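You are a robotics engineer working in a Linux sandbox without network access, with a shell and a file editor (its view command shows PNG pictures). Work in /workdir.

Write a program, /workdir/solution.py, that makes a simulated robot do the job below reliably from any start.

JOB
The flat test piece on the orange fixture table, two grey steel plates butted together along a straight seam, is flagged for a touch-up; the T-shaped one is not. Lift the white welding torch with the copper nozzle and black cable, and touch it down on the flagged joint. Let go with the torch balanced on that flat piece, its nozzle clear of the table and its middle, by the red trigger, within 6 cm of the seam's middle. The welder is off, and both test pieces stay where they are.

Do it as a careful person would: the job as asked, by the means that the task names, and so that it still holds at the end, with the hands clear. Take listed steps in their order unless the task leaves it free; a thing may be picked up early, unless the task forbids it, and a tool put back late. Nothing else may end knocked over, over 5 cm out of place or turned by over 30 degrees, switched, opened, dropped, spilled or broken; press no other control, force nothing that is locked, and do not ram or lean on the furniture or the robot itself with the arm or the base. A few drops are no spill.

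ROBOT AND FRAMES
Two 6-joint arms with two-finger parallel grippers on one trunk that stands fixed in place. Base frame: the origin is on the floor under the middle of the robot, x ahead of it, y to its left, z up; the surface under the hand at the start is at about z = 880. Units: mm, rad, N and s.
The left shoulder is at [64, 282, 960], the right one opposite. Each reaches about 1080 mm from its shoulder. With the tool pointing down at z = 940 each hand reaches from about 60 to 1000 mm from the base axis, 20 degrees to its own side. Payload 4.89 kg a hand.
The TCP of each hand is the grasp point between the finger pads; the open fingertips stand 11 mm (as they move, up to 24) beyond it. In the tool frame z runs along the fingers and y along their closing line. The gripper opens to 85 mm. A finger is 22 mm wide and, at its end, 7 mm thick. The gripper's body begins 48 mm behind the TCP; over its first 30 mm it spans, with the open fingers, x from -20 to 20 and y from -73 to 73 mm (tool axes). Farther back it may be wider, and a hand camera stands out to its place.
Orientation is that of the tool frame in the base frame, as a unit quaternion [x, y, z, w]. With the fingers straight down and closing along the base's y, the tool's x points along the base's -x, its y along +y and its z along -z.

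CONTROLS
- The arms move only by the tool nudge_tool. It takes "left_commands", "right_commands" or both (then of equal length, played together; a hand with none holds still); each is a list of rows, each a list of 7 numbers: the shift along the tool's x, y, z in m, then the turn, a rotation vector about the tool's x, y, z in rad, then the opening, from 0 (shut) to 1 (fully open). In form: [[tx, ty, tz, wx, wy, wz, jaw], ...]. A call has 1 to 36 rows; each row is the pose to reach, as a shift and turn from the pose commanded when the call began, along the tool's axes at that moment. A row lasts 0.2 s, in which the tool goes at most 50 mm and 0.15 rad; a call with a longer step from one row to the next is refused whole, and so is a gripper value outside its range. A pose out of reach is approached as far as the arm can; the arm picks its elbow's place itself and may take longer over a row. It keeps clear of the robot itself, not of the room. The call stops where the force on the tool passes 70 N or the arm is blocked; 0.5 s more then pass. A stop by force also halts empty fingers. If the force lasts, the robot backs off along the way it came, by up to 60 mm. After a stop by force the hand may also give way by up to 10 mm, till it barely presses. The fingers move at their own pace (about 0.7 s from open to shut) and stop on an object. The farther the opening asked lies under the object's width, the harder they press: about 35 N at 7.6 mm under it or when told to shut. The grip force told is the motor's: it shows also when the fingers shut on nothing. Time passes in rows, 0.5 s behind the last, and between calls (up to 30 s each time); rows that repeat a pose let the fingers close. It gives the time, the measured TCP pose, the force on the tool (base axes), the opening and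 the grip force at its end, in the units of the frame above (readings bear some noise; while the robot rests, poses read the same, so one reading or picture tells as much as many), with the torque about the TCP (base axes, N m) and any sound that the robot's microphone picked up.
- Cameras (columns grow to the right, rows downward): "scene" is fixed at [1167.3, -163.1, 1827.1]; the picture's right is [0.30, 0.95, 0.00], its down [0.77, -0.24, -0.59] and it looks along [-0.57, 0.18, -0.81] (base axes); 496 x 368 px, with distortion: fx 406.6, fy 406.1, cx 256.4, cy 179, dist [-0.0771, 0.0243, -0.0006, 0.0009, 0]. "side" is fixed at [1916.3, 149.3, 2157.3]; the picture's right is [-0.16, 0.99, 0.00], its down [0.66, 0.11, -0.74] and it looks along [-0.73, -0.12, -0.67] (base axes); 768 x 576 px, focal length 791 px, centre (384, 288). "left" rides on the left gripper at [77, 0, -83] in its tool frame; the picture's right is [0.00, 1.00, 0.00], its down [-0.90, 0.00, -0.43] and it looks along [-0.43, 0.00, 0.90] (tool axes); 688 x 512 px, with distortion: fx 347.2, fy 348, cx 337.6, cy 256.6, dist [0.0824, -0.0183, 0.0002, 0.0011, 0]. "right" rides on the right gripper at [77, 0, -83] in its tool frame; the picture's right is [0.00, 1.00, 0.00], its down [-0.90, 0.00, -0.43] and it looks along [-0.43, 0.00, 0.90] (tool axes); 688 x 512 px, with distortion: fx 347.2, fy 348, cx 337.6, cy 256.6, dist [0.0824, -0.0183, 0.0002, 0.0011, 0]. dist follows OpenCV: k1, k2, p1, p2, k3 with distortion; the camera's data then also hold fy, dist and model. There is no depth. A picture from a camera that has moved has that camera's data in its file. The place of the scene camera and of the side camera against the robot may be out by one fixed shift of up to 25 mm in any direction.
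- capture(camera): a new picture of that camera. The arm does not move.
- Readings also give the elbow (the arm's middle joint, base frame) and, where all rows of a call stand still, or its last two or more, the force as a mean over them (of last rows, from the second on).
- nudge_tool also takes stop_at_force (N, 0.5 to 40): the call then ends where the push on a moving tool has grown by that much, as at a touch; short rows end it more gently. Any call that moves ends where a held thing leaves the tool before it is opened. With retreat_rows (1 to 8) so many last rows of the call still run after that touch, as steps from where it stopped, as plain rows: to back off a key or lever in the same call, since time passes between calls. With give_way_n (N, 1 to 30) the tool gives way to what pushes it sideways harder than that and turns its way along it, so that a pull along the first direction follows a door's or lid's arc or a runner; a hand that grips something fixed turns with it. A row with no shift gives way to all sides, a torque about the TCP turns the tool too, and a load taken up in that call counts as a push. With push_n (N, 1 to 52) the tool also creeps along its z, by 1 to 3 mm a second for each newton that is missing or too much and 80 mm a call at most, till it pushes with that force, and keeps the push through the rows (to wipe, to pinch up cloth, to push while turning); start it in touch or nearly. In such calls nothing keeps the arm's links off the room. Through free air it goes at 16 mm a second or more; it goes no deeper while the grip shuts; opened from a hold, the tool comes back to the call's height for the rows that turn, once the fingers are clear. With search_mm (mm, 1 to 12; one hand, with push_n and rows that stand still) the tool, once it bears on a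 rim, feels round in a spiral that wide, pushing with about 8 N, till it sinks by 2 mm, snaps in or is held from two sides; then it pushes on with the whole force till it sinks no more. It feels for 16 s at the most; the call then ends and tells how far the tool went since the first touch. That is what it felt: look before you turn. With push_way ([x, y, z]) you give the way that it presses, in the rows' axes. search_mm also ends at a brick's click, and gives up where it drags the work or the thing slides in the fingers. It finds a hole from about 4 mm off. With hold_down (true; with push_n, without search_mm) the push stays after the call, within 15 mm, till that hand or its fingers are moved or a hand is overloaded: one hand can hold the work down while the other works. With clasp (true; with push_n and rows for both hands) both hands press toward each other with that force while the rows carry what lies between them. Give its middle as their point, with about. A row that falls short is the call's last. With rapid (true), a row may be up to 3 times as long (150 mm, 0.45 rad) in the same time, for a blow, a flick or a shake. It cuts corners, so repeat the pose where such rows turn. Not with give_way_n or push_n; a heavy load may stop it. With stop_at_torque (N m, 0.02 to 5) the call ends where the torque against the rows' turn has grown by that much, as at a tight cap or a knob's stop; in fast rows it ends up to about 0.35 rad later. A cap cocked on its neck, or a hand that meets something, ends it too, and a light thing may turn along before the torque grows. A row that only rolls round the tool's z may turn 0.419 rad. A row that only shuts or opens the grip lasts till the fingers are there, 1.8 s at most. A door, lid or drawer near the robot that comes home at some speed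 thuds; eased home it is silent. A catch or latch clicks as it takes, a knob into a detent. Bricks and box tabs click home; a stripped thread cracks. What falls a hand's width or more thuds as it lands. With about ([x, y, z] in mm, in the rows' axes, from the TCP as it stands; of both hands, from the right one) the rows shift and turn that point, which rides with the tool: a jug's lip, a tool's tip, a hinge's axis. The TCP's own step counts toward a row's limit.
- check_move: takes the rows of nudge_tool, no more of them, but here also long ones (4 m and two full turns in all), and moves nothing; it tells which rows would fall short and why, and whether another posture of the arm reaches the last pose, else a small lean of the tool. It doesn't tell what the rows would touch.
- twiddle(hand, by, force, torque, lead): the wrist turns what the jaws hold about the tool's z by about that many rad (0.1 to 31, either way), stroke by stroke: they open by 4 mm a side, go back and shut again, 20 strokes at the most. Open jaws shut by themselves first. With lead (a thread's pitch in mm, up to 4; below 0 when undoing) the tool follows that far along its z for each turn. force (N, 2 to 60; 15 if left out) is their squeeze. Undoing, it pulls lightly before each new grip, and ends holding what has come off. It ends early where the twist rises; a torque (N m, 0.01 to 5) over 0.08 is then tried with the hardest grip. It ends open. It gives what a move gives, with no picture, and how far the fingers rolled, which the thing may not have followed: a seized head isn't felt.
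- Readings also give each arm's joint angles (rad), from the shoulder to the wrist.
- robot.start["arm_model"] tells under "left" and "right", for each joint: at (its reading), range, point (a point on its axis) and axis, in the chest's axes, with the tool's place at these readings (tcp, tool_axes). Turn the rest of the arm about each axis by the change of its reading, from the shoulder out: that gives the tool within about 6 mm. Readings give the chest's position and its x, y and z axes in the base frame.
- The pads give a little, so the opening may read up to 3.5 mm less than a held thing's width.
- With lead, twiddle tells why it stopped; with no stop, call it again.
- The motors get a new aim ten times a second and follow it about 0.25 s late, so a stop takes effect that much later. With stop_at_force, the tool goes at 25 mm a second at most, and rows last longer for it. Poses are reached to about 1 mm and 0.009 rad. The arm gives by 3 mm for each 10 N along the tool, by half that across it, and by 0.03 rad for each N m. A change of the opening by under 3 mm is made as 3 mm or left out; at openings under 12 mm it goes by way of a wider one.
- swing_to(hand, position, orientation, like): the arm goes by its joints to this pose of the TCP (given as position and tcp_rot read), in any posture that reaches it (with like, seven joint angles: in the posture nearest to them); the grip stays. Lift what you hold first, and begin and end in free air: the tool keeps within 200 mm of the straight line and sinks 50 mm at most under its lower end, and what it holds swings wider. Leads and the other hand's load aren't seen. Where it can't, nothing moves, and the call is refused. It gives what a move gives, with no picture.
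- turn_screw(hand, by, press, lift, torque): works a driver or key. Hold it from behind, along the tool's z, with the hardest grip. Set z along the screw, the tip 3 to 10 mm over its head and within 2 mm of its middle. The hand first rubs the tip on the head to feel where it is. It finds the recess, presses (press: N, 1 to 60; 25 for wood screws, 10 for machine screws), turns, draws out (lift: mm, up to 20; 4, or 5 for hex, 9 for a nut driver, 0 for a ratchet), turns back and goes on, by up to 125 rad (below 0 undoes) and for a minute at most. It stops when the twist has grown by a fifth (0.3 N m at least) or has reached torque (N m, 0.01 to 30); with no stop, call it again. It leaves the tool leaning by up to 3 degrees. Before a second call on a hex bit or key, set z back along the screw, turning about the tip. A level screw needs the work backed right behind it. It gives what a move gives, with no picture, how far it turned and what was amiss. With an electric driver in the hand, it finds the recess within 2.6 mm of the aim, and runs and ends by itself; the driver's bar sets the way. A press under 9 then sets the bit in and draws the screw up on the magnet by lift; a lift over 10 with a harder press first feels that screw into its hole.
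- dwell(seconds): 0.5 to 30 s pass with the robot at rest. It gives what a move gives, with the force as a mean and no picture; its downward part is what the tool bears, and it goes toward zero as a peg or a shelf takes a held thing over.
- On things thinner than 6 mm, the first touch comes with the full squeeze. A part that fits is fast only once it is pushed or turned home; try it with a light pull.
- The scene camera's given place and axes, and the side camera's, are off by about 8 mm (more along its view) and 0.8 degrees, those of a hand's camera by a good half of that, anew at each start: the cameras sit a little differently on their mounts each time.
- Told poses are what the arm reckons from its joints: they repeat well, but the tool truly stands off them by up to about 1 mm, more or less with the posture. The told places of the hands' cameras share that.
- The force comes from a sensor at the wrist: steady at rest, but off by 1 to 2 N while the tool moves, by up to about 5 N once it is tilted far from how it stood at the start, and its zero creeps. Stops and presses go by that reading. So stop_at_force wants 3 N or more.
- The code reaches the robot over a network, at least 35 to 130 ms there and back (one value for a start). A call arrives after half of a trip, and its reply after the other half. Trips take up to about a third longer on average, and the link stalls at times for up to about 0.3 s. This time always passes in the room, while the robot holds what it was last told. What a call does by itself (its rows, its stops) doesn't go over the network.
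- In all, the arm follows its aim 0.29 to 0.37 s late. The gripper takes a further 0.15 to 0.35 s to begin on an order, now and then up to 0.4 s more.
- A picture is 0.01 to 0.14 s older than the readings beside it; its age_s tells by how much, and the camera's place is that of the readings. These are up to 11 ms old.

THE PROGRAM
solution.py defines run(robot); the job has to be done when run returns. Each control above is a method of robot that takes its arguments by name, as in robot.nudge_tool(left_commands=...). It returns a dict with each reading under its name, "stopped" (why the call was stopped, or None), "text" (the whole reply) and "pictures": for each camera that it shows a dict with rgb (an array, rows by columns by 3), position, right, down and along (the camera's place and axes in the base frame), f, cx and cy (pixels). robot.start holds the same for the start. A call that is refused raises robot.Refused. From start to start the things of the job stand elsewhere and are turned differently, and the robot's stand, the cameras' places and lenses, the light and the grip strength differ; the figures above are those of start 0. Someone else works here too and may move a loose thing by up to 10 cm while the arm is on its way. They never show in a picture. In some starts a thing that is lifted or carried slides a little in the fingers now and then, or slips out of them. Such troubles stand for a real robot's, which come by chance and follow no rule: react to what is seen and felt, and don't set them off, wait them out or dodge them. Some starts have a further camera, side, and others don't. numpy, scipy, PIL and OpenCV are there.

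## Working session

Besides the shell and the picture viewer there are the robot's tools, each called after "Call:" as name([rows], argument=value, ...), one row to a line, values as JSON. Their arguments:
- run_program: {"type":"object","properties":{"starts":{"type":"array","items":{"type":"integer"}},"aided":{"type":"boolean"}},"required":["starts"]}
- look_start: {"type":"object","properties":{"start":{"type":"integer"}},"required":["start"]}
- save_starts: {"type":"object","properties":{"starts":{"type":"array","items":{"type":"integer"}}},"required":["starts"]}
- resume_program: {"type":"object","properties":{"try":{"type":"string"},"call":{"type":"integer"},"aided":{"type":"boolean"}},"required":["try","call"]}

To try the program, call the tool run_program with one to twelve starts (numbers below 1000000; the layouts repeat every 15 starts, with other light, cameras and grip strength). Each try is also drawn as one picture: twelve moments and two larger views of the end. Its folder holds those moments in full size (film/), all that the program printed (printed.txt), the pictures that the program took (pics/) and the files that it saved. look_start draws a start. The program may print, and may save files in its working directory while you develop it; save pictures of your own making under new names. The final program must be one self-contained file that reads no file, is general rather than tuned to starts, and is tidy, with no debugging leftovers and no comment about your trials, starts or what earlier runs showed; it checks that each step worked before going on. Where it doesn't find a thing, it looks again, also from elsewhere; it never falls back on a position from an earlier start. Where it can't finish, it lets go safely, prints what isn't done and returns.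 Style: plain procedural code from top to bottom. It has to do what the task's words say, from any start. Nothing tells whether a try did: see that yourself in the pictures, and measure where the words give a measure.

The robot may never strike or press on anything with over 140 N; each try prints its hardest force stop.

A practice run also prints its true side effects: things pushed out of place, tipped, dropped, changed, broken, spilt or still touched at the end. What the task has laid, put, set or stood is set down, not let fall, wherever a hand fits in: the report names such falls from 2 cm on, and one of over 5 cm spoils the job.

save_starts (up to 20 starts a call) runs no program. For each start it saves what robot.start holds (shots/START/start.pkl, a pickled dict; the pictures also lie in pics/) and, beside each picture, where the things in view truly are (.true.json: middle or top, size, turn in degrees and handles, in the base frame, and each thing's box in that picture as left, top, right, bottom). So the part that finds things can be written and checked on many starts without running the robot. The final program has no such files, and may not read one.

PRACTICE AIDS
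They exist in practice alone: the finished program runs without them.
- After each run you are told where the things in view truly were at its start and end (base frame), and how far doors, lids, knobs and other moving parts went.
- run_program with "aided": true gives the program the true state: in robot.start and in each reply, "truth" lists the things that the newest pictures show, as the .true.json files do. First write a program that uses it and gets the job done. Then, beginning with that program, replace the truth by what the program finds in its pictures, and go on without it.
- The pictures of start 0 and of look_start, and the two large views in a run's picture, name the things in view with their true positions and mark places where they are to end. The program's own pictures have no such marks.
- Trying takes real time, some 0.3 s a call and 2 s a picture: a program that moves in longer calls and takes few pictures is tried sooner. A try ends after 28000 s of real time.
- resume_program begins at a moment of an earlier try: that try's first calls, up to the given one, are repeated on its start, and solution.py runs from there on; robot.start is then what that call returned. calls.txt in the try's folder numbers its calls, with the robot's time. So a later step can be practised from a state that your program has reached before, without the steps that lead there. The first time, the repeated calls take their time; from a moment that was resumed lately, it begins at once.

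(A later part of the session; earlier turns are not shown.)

View /workdir/pics/a.png

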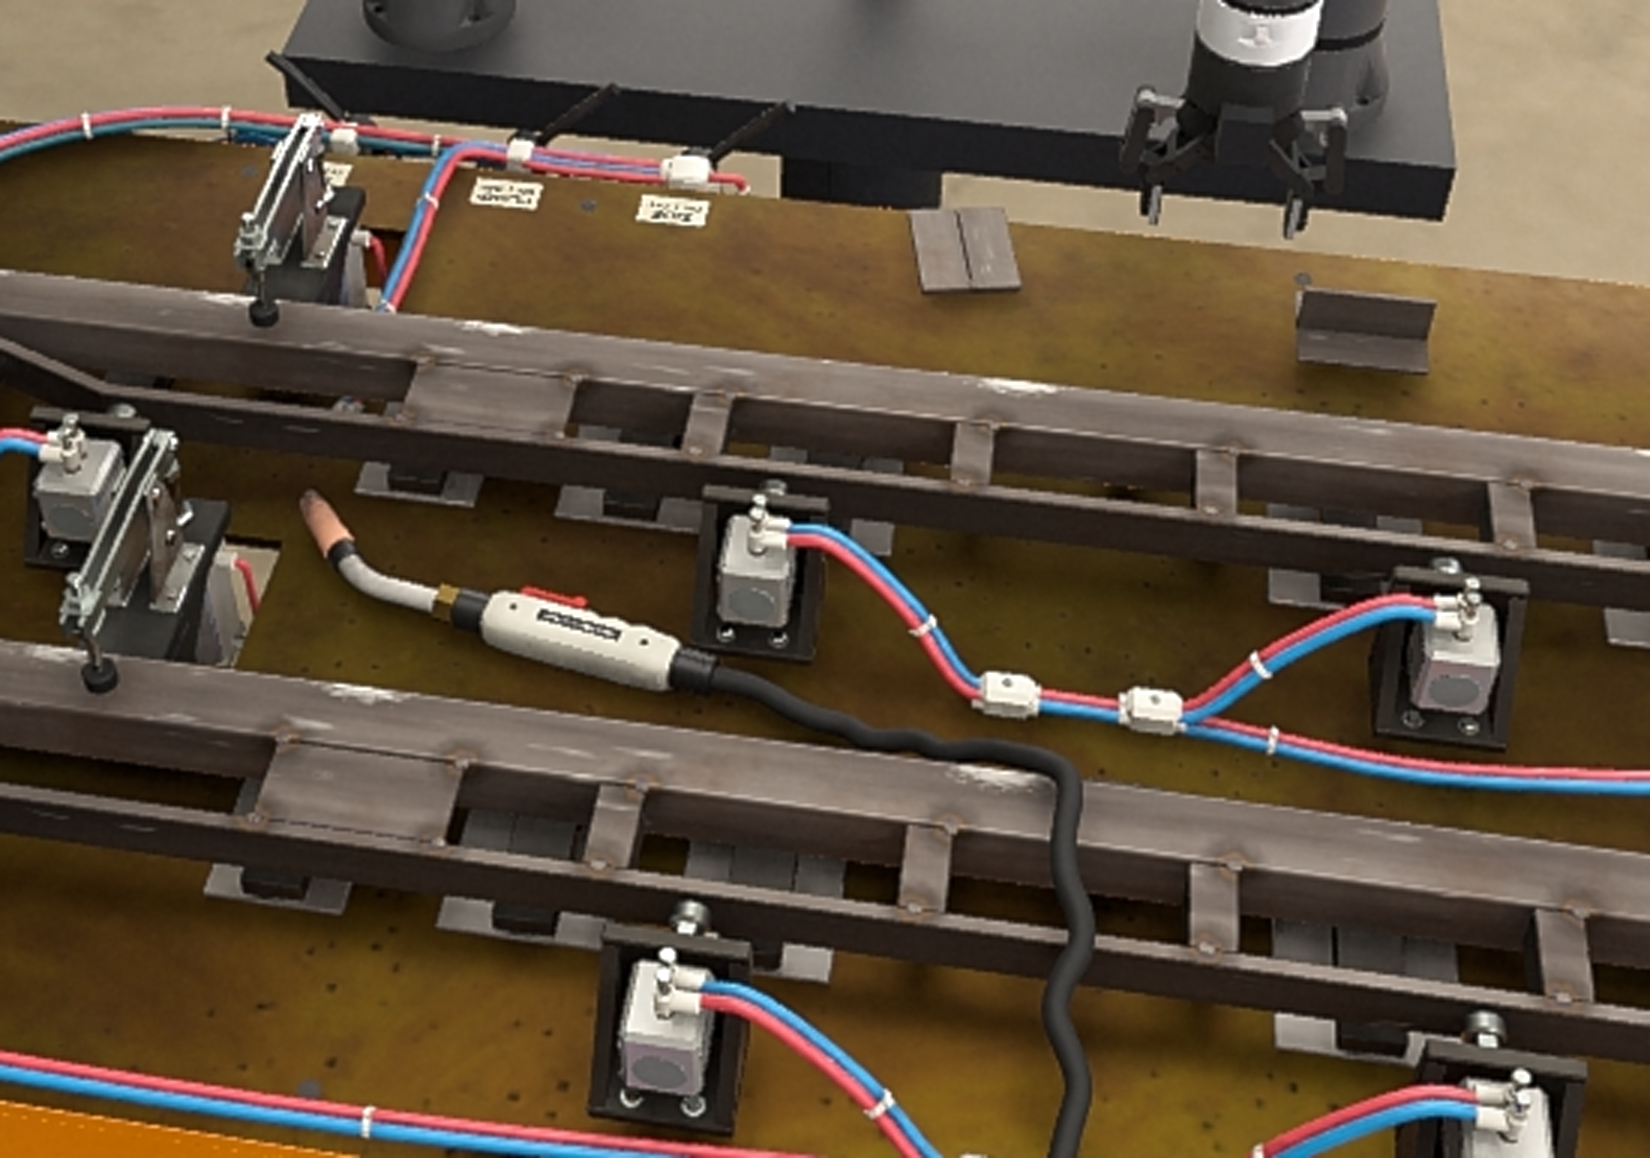

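View /workdir/pics/sides.png

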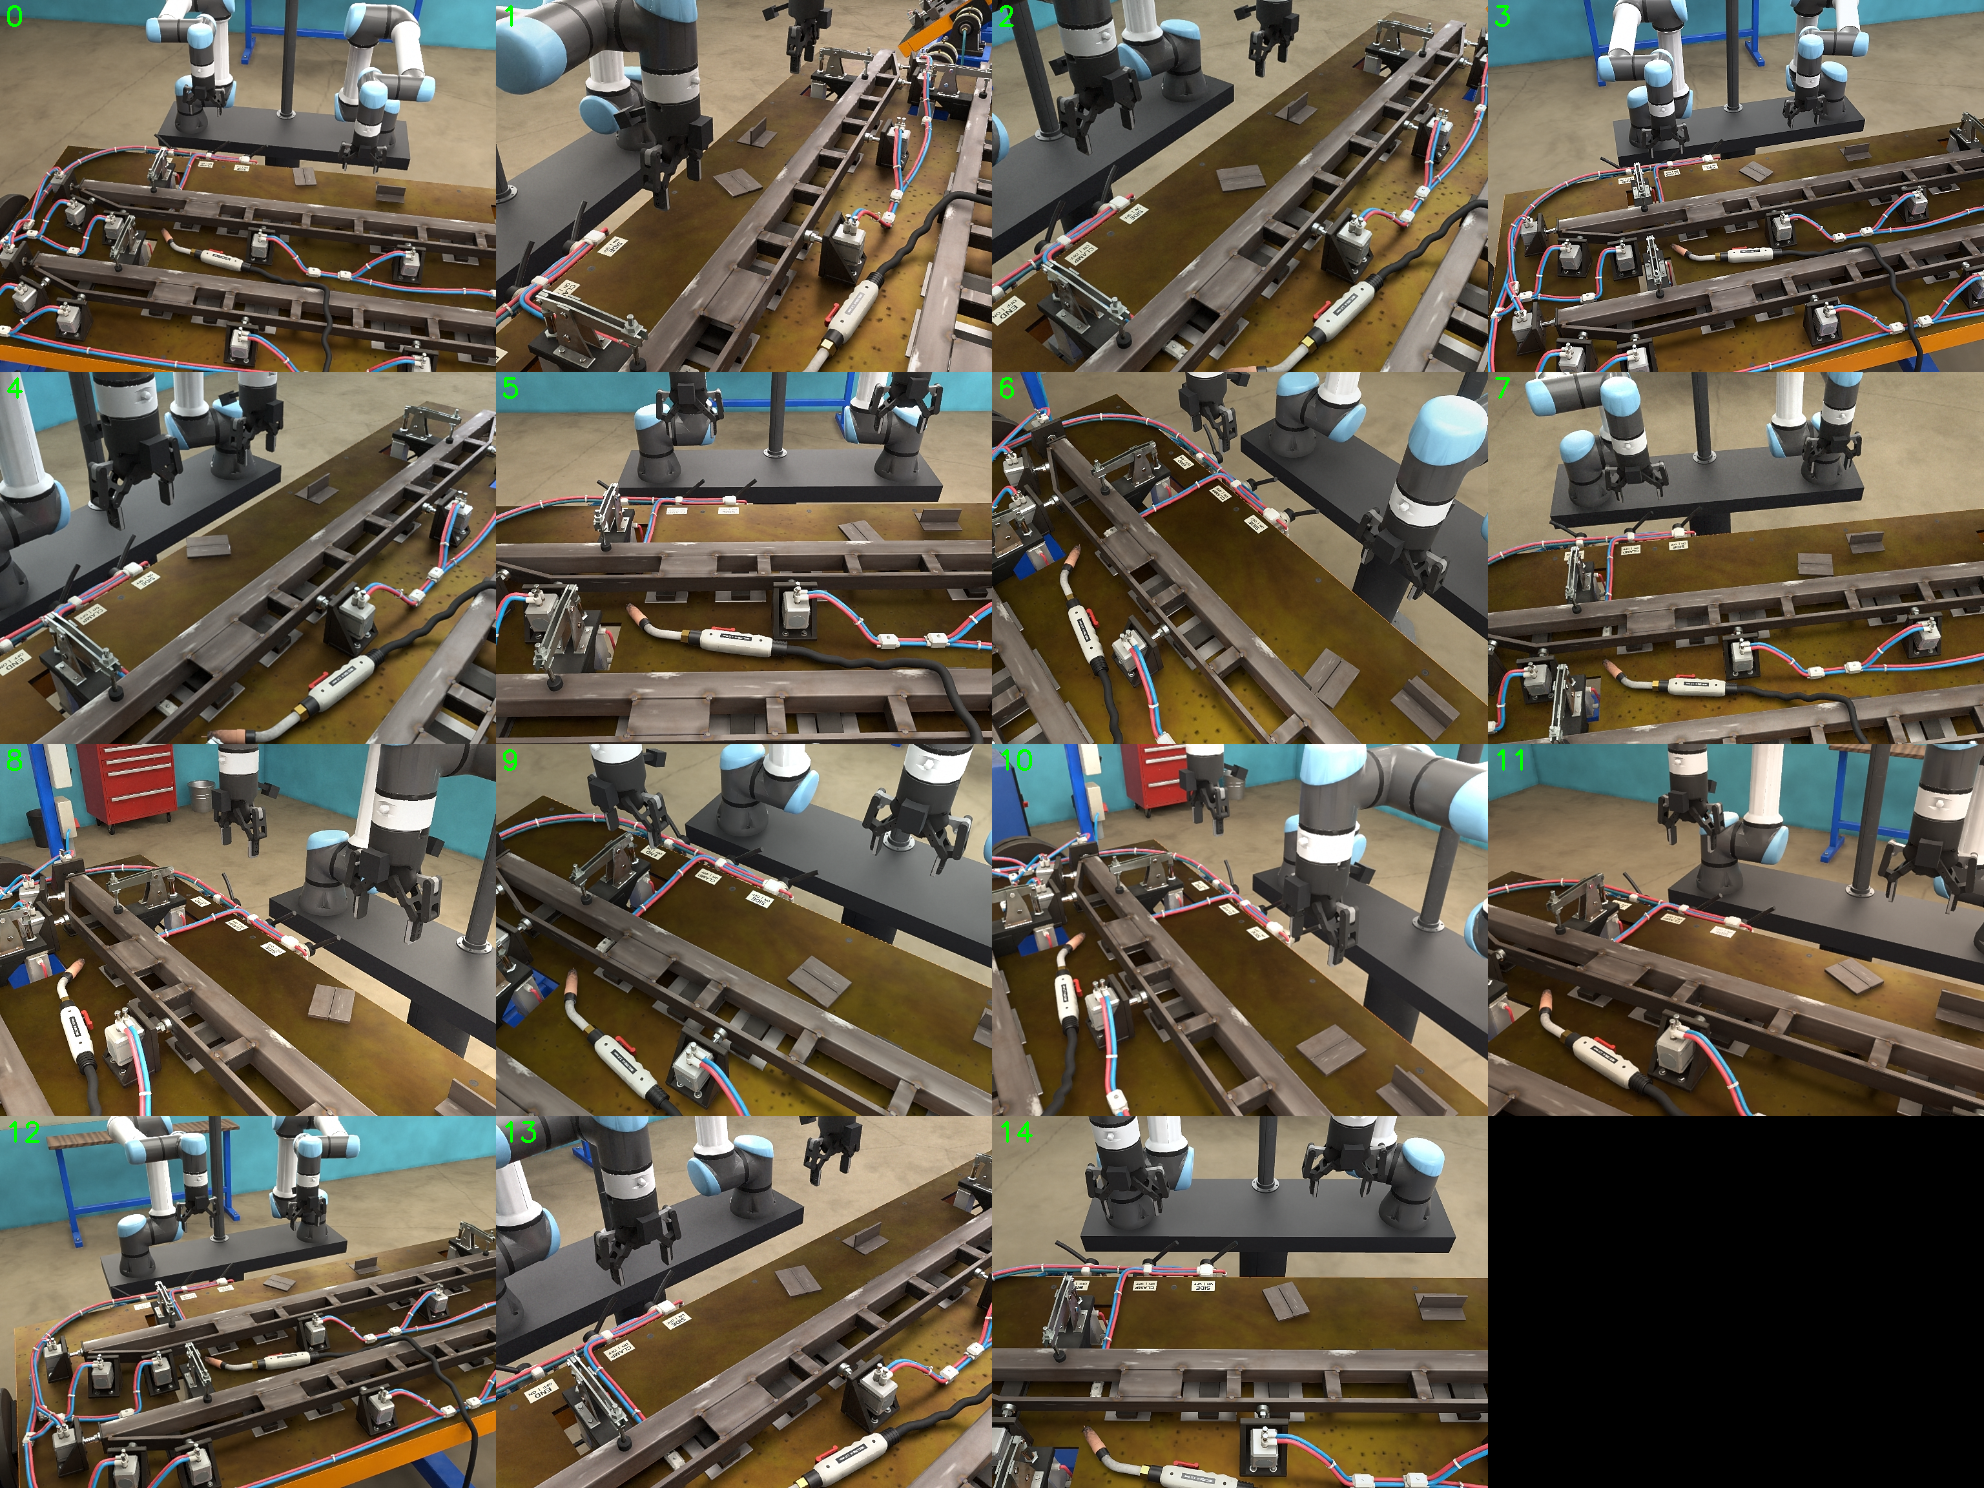

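```bash
cd /workdir; cat > solution.py <<'E'
import numpy as np, pickle
from scipy.spatial.transform import Rotation as Rot

DOWN = np.array([[-1.0,0,0],[0,1,0],[0,0,-1]])
def down(yaw): return Rot.from_euler('z',yaw,degrees=True).as_matrix() @ DOWN

def run(robot):
    st = {'r': robot.start}
    def pose(h):
        r = st['r']; return np.array(r[h+'_position']), Rot.from_quat(r[h+'_tcp_rot']).as_matrix()
    def move(h, p, R, jaw, step=35, **kw):
        p0,R0 = pose(h)
        d = R0.T@(np.array(p)-p0); w = Rot.from_matrix(R0.T@R).as_rotvec()
        n = int(max(1,np.ceil(np.linalg.norm(d)/step),np.ceil(np.linalg.norm(w)/0.12)))
        rows = [list(d*k/n/1000)+list(w*k/n)+[jaw] for k in range(1,n+1)]
        rows = [[float(v) for v in r] for r in rows]
        r = robot.nudge_tool(**{h+'_commands':rows},**kw); st['r']=r
        print(h,np.round(p),'->',r[h+'_position'],r['stopped'],list(r.get('pictures',{})))
        return r
    shots=[]
    def cap(c):
        r=robot.capture(camera=c); shots.append(r); print(r['text']); print(r.keys())
    T={t['name']:t for t in robot.start['truth']}
    h=np.array(T['welding torch']['handles'][0]); pc=np.array(T['butt joint test piece']['centre'])
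    r=move('left',[450,520,1200],down(0),1)
    print(r['text'])
    move('right',[pc[0]-30,pc[1],1150],down(0),1); cap('right')
    move('right',[pc[0]-10,pc[1],1000],down(0),1); cap('right')
    move('right',[pc[0]-10,pc[1],1150],down(0),1)
    move('right',[h[0]-60,h[1]-60,1150],down(0),1); cap('right')
    move('right',[h[0]-10,h[1]-60,1050],down(0),1); cap('right')
    move('right',[h[0]-10,h[1]-60,1050],down(80),1); cap('right')
    move('right',[h[0]-10,h[1]-60,1050],down(0),1)
    move('right',[h[0]-10,h[1]-10,1050],down(-100),1); cap('right')
    pickle.dump(shots,open('shots.pkl','wb'))
E
```

```text
(no output)
```

Call:
run_program(starts=[0], aided=true)

```text
start 0: the program ran to its end; ended at 18 s after 15 calls; force stops 0; side effects: none; picture: runs/002_start0/film.png
truly, at the start (base frame, mm): welding torch middle [869.0, -164.0, 896.0], turned -50.0 degrees; butt joint test piece middle [447.0, 124.0, 884.0], turned 12.0 degrees; steel beam workpiece middle [722.0, 265.0, 925.0], turned -90.0 degrees; toggle clamp arm middle [631.0, -385.0, 1013.0], turned to -0.1 degrees (shut -3.0, open 78.0); clamp piston rod middle [540.0, -385.0, 968.0], slid to -0.1 (shut -4.0, open 50.0); T-joint test piece middle [495.0, 440.0, 902.0], turned -90.0 degrees; side pusher pad middle [807.0, 475.0, 930.0], slid to 1.0 (shut -22.0, open 3.0); side pusher pad middle [807.0, 15.0, 930.0], slid to 1.0 (shut -22.0, open 3.0); clamp valve lever middle [309.0, -256.0, 848.0], turned to 50.0 degrees (shut -50.0, open 50.0); side pusher valve lever middle [309.0, -101.0, 848.0], turned to 50.0 degrees (shut -50.0, open 50.0); welding torch nozzle middle [834.0, -303.0, 896.0], turned -50.0 degrees
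truly, at the end (base frame, mm): welding torch middle [869.0, -164.0, 896.0], turned -50.0 degrees; butt joint test piece middle [447.0, 124.0, 884.0], turned 12.0 degrees; welding torch trigger middle [880.0, -125.0, 896.0], slid to -0.0 (shut 0.0, open 4.0); side pusher pad middle [807.0, 15.0, 930.0], slid to 1.0 (shut -22.0, open 3.0); welding torch nozzle middle [834.0, -303.0, 896.0], turned -50.0 degrees; clamp piston rod middle [890.0, -385.0, 968.0], slid to -0.1 (shut -4.0, open 50.0); toggle clamp arm middle [981.0, -385.0, 1013.0], turned to -0.1 degrees (shut -3.0, open 78.0); T-joint test piece middle [495.0, 440.0, 902.0], turned -90.0 degrees; toggle clamp arm middle [631.0, -385.0, 1013.0], turned to -0.1 degrees (shut -3.0, open 78.0); side pusher pad middle [807.0, -465.0, 930.0], slid to 1.0 (shut -22.0, open 3.0); side pusher pad middle [1157.0, 15.0, 930.0], slid to 1.0 (shut -22.0, open 3.0); clamp piston rod middle [540.0, 845.0, 968.0], slid to -0.1 (shut -4.0, open 50.0); clamp piston rod middle [540.0, -385.0, 968.0], slid to -0.1 (shut -4.0, open 50.0)
truly, parts that move: toggle clamp arm turns from -3 (shut) to 78 (open) degrees: -0.1 at the start, -0.1 to -0.1 on the way, -0.1 at the end; clamp piston rod slides from -4 (shut) to 50 (open) mm: -0.1 at the start, -0.1 to -0.1 on the way, -0.1 at the end; side pusher pad slides from -22 (shut) to 3 (open) mm: 1 at the start, 1 to 1 on the way, 1 at the end; clamp valve lever turns from -50 (shut) to 50 (open) degrees: 50 at the start, 50 to 50 on the way, 50 at the end; side pusher valve lever turns from -50 (shut) to 50 (open) degrees: 50 at the start, 50 to 50 on the way, 50 at the end; welding torch trigger slides from 0 (shut) to 4 (open) mm: -0 at the start, -0 to -0 on the way, -0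 at the end; toggle clamp arm turns from -3 (shut) to 78 (open) degrees: -0.1 at the start, -0.1 to -0.1 on the way, -0.1 at the end; toggle clamp arm turns from -3 (shut) to 78 (open) degrees: -0.1 at the start, -0.1 to -0.1 on the way, -0.1 at the end
left [ 450  520 1200] -> [449.3, 520.1, 1200.1] None []
time_s: 2.5
left_position: [449.3, 520.1, 1200.1]
left_tcp_rot: [0.0, 1.0, -0.001, 0.001]
left_contact_force: [-0.4, -0.4, -0.2]
left_moment: [0.06, -0.06, -0.01]
left_gripper_width: 85.1
left_finger_force: 0.1
left_joint angles: [-0.593, -0.255, 0.0, 1.644, 1.389, 1.567, -0.592]
left_elbow: [-24.9, 355.0, 1371.0]
right_position: [513.0, -225.9, 1183.7]
right_tcp_rot: [0.0, 1.0, 0.0, 0.0]
right_contact_force: [0.1, 0.0, -0.5]
right_moment: [0.02, 0.0, 0.02]
right_gripper_width: 85.1
right_finger_force: 0.0
right_joint angles: [0.129, -0.037, 0.0, 1.503, 1.466, 1.571, 0.129]
right_elbow: [43.0, -415.0, 1385.0]
left joints allow a turn about the tool's z of: [2.443, -3.491]
chest position: [-0.1, 0.0, 960.1]
chest axes: [[1.0, 0.0001, 0.0], [-0.0001, 1.0, 0.0], [0.0, 0.0, 1.0]]
right [ 417.  124. 1150.] -> [416.5, 124.4, 1149.8] None []
taken
dict_keys(['stopped', 'text', 'taken', 'truth', 'pictures'])
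right [ 437.  124. 1000.] -> [436.9, 124.2, 999.5] None []
taken
dict_keys(['stopped', 'text', 'taken', 'truth', 'pictures'])
right [ 437.  124. 1150.] -> [437.0, 123.9, 1150.8] None []
right [ 853. -145. 1150.] -> [806.5, -115.3, 1149.7] None []
taken
dict_keys(['stopped', 'text', 'taken', 'truth', 'pictures'])
right [ 903. -145. 1050.] -> [823.3, -122.0, 1129.2] None []
taken
dict_keys(['stopped', 'text', 'taken', 'truth', 'pictures'])
right [ 903. -145. 1050.] -> [835.5, -126.0, 1114.7] None []
taken
dict_keys(['stopped', 'text', 'taken', 'truth', 'pictures'])
right [ 903. -145. 1050.] -> [840.9, -128.8, 1107.4] None []
right [ 903.  -95. 1050.] -> [844.7, -126.9, 1101.2] None []
taken
dict_keys(['stopped', 'text', 'taken', 'truth', 'pictures'])
```

```bash
cd /workdir; ls -R runs/002_start0 | head -60; cat runs/002_start0/calls.txt
```

```text
runs/002_start0:
calls.txt
film
film.png
pics
printed.txt
shots.pkl
solution.py

runs/002_start0/film:
00_0s.png
01_0s.png
02_5s.png
03_5s.png
04_5s.png
05_13s.png
06_13s.png
07_18s.png
08_18s.png
09_18s.png
10_18s.png
11_18s.png

runs/002_start0/pics:
000_left.json
000_left.png
000_right.json
000_right.png
000_scene.json
000_scene.png
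000_side.json
000_side.png
004_right.json
004_right.png
006_right.json
006_right.png
010_right.json
010_right.png
012_right.json
012_right.png
014_right.json
014_right.png
017_right.json
017_right.png
1 2.5 s nudge_tool
2 5.5 s nudge_tool
3 5.6 s capture
4 7.3 s nudge_tool
5 7.4 s capture
6 9.1 s nudge_tool
7 12.6 s nudge_tool
8 12.8 s capture
9 13.9 s nudge_tool
10 14.0 s capture
11 15.4 s nudge_tool
12 15.5 s capture
13 16.4 s nudge_tool
14 17.6 s nudge_tool
15 17.7 s capture
```

View /workdir/runs/002_start0/film.png

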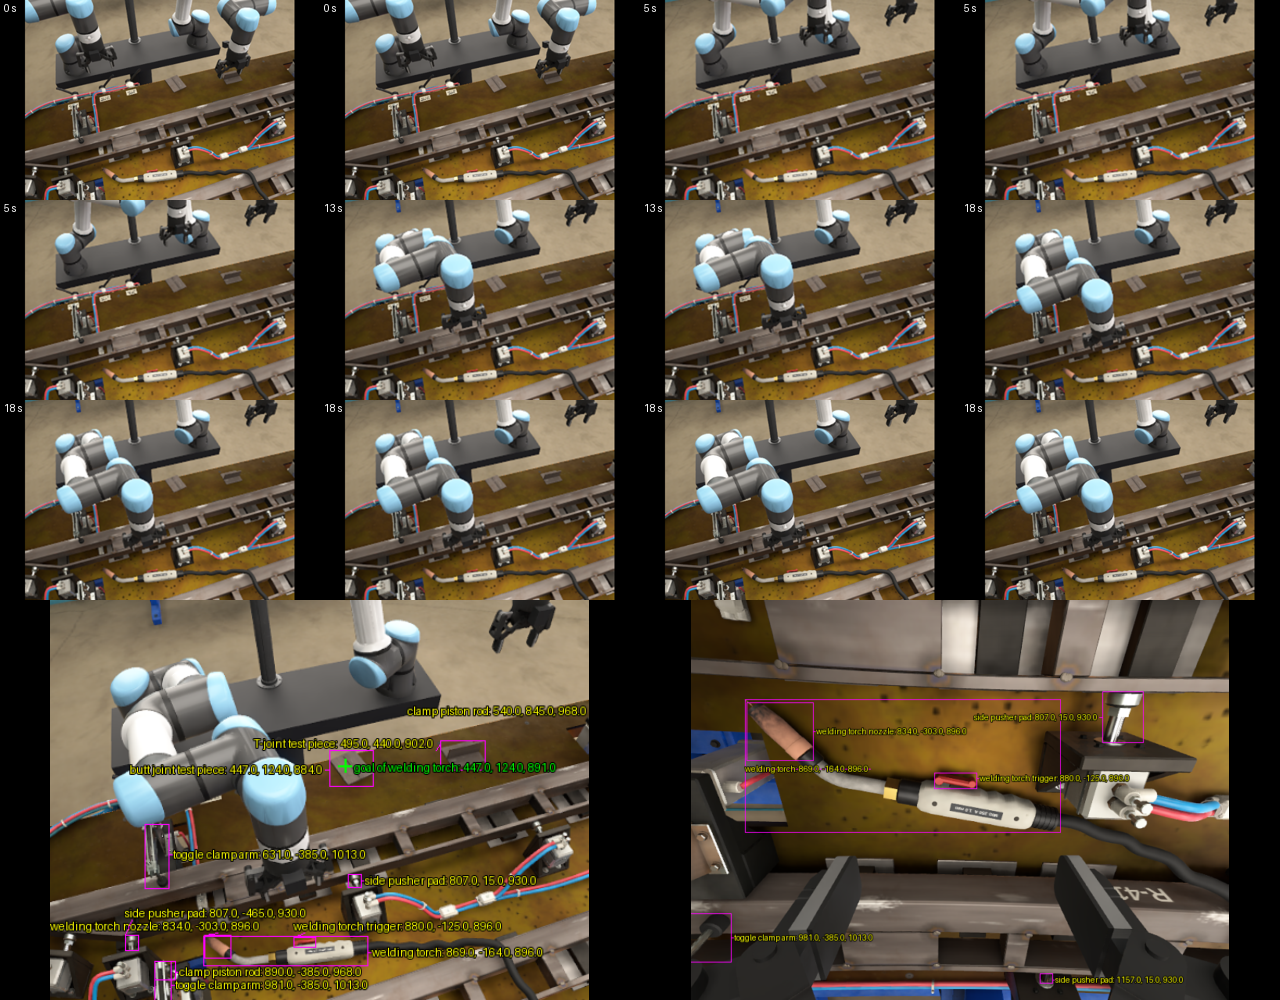

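```bash
cd /workdir; python3 -c "
import cv2,numpy as np
ims=[cv2.imread(f'runs/002_start0/pics/{n}_right.png') for n in ['004','006','010','012','014','017']]
cv2.imwrite('pics/a.png',np.vstack([np.hstack(ims[:3]),np.hstack(ims[3:])]))
cv2.imwrite('pics/b.png',cv2.resize(ims[5][100:340,50:600],None,fx=3,fy=3,interpolation=cv2.INTER_CUBIC))
"
```

```text
(no output)
```

View /workdir/pics/a.png

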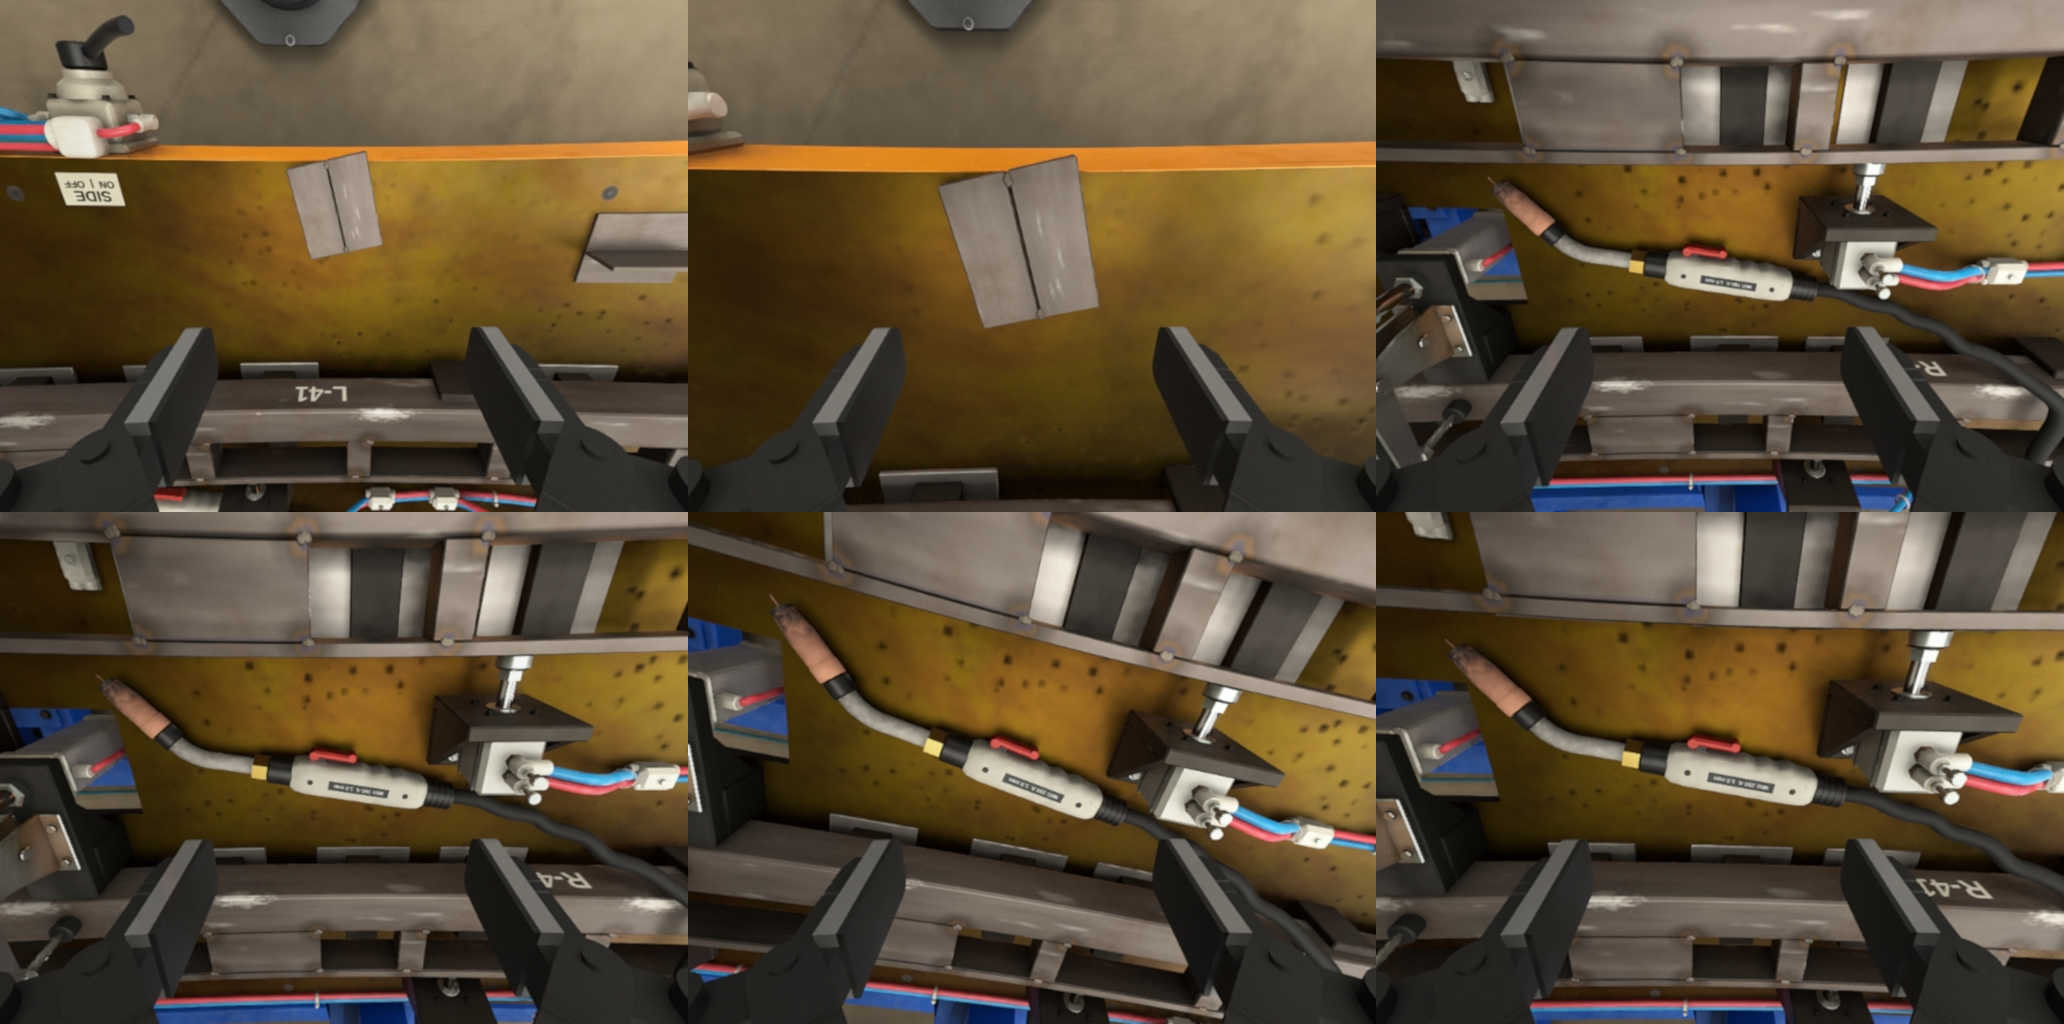

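View /workdir/pics/b.png

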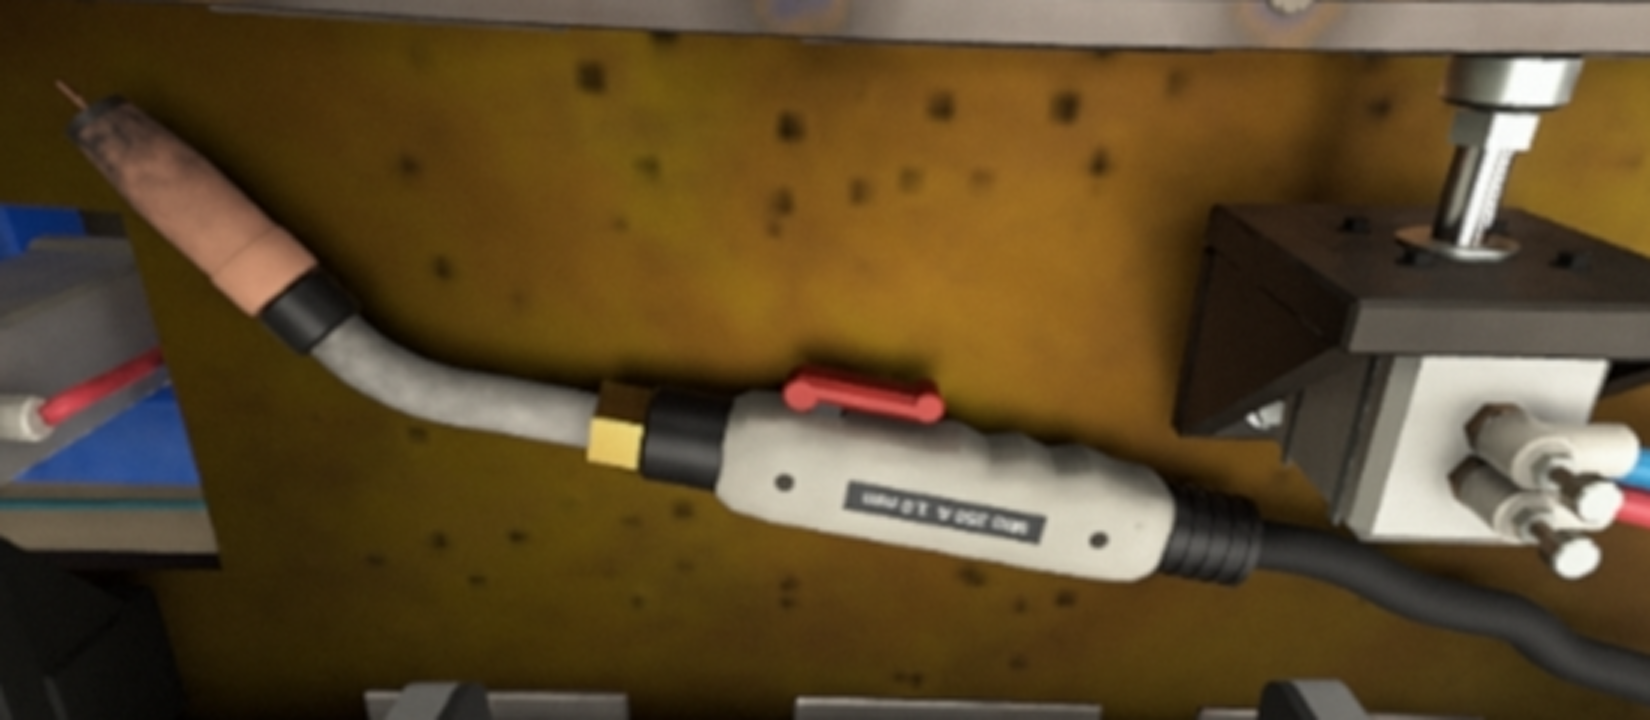

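```bash
cd /workdir; cat > lib.py <<'E'
import numpy as np, cv2, json
def load(path):
    c=json.load(open(path+'.json')); c={k:(np.array(v) if isinstance(v,list) else v) for k,v in c.items()}
    c['rgb']=cv2.imread(path+'.png')[:,:,::-1].copy(); return c
def project(c,P):
    d=np.asarray(P,float)-c['position']
    z=d@c['along']; x=d@c['right']/z; y=d@c['down']/z
    k1,k2,p1,p2,k3=c.get('dist',np.zeros(5))
    r2=x*x+y*y; g=1+r2*(k1+r2*(k2+r2*k3))
    u=x*g+2*p1*x*y+p2*(r2+2*x*x); v=y*g+p1*(r2+2*y*y)+2*p2*x*y
    ok=(z>0)&(r2<2.2)
    return np.where(ok,u*c['f']+c['cx'],-1),np.where(ok,v*c.get('fy',c['f'])+c['cy'],-1)
def top(c,x0,x1,y0,y1,z,s=1.0):
    X,Y=np.meshgrid(np.arange(x0,x1,s),np.arange(y0,y1,s),indexing='ij')
    u,v=project(c,np.dstack([X,Y,np.full_like(X,z,dtype=float)]))
    return cv2.remap(c['rgb'],u.astype('f4'),v.astype('f4'),cv2.INTER_CUBIC)
def grid(im,x0,x1,y0,y1,s,step=20):
    im=im.copy()
    for x in range(int(np.ceil(x0/step))*step,int(x1),step):
        r=int((x-x0)/s); cv2.line(im,(0,r),(im.shape[1],r),(0,255,255),1); cv2.putText(im,str(x),(2,r-2),0,0.45,(255,255,255),1)
    for y in range(int(np.ceil(y0/step))*step,int(y1),step):
        r=int((y-y0)/s); cv2.line(im,(r,0),(r,im.shape[0]),(0,255,255),1); cv2.putText(im,str(y),(r+2,12),0,0.45,(255,255,255),1)
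    return im
E
python3 -c "
from lib import *
c=load('runs/002_start0/pics/017_right')
b=(780,1000,-360,100)
im=top(c,*b,896,0.25)
g=cv2.addWeighted(im,0.7,grid(im,*b,0.25),0.3,0)
def pt(p,col): cv2.circle(g,(int((p[1]-b[2])*4),int((p[0]-b[0])*4)),5,col,-1)
pt((869,-164),(0,255,0)); pt((913,-85),(0,0,255)); pt((880,-125),(255,0,255)); pt((834,-303),(0,255,255))
cv2.imwrite('pics/a.png',g[:,:,::-1])
import pickle
for s in pickle.load(open('runs/002_start0/shots.pkl','rb'))[-1:]:
    for t in s['truth']: print(t)
"
```

```text
{'name': 'welding torch', 'centre': [869.0, -164.0, 896.0], 'size': [190.0, 33.0, 310.0], 'yaw': -50.0, 'tilt': 90, 'foot_top_z': [880.0, 913.0], 'handles': [[913.0, -85.0, 896.0]]}
{'name': 'butt joint test piece', 'centre': [447.0, 124.0, 884.0], 'size': [100.0, 80.0, 8.0], 'yaw': 12.0, 'tilt': 0, 'foot_top_z': [880.0, 888.0]}
{'name': 'welding torch trigger', 'centre': [880.0, -125.0, 896.0], 'handles': [[877.0, -125.0, 896.0]], 'moves': 'slides', 'axis': [0.98, -0.17, 0.0], 'now': -0.0, 'shut_open': [0.0, 4.0]}
{'name': 'side pusher pad', 'centre': [807.0, 15.0, 930.0], 'moves': 'slides', 'axis': [-1.0, 0.0, 0.0], 'now': 1.0, 'shut_open': [-22.0, 3.0]}
{'name': 'welding torch nozzle', 'centre': [834.0, -303.0, 896.0], 'size': [23.0, 23.0, 56.0], 'yaw': -50.0, 'tilt': 90, 'foot_top_z': [885.0, 908.0]}
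{'name': 'clamp piston rod', 'centre': [890.0, -385.0, 968.0], 'moves': 'slides', 'axis': [0.0, 0.0, -1.0], 'now': -0.1, 'shut_open': [-4.0, 50.0]}
{'name': 'toggle clamp arm', 'centre': [981.0, -385.0, 1013.0], 'moves': 'turns', 'axis': [0.0, -1.0, 0.0], 'pivot': [937.0, -385.0, 1020.0], 'now': -0.1, 'shut_open': [-3.0, 78.0]}
{'name': 'T-joint test piece', 'centre': [495.0, 440.0, 902.0], 'size': [100.0, 80.0, 45.0], 'yaw': -90.0, 'tilt': 0, 'foot_top_z': [880.0, 925.0]}
{'name': 'toggle clamp arm', 'centre': [631.0, -385.0, 1013.0], 'moves': 'turns', 'axis': [0.0, -1.0, 0.0], 'pivot': [587.0, -385.0, 1020.0], 'now': -0.1, 'shut_open': [-3.0, 78.0]}
{'name': 'side pusher pad', 'centre': [807.0, -465.0, 930.0], 'moves': 'slides', 'axis': [-1.0, 0.0, 0.0], 'now': 1.0, 'shut_open': [-22.0, 3.0]}
{'name': 'side pusher pad', 'centre': [1157.0, 15.0, 930.0], 'moves': 'slides', 'axis': [-1.0, 0.0, 0.0], 'now': 1.0, 'shut_open': [-22.0, 3.0]}
{'name': 'clamp piston rod', 'centre': [540.0, 845.0, 968.0], 'moves': 'slides', 'axis': [0.0, 0.0, -1.0], 'now': -0.1, 'shut_open': [-4.0, 50.0]}
{'name': 'clamp piston rod', 'centre': [540.0, -385.0, 968.0], 'moves': 'slides', 'axis': [0.0, 0.0, -1.0], 'now': -0.1, 'shut_open': [-4.0, 50.0]}
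```

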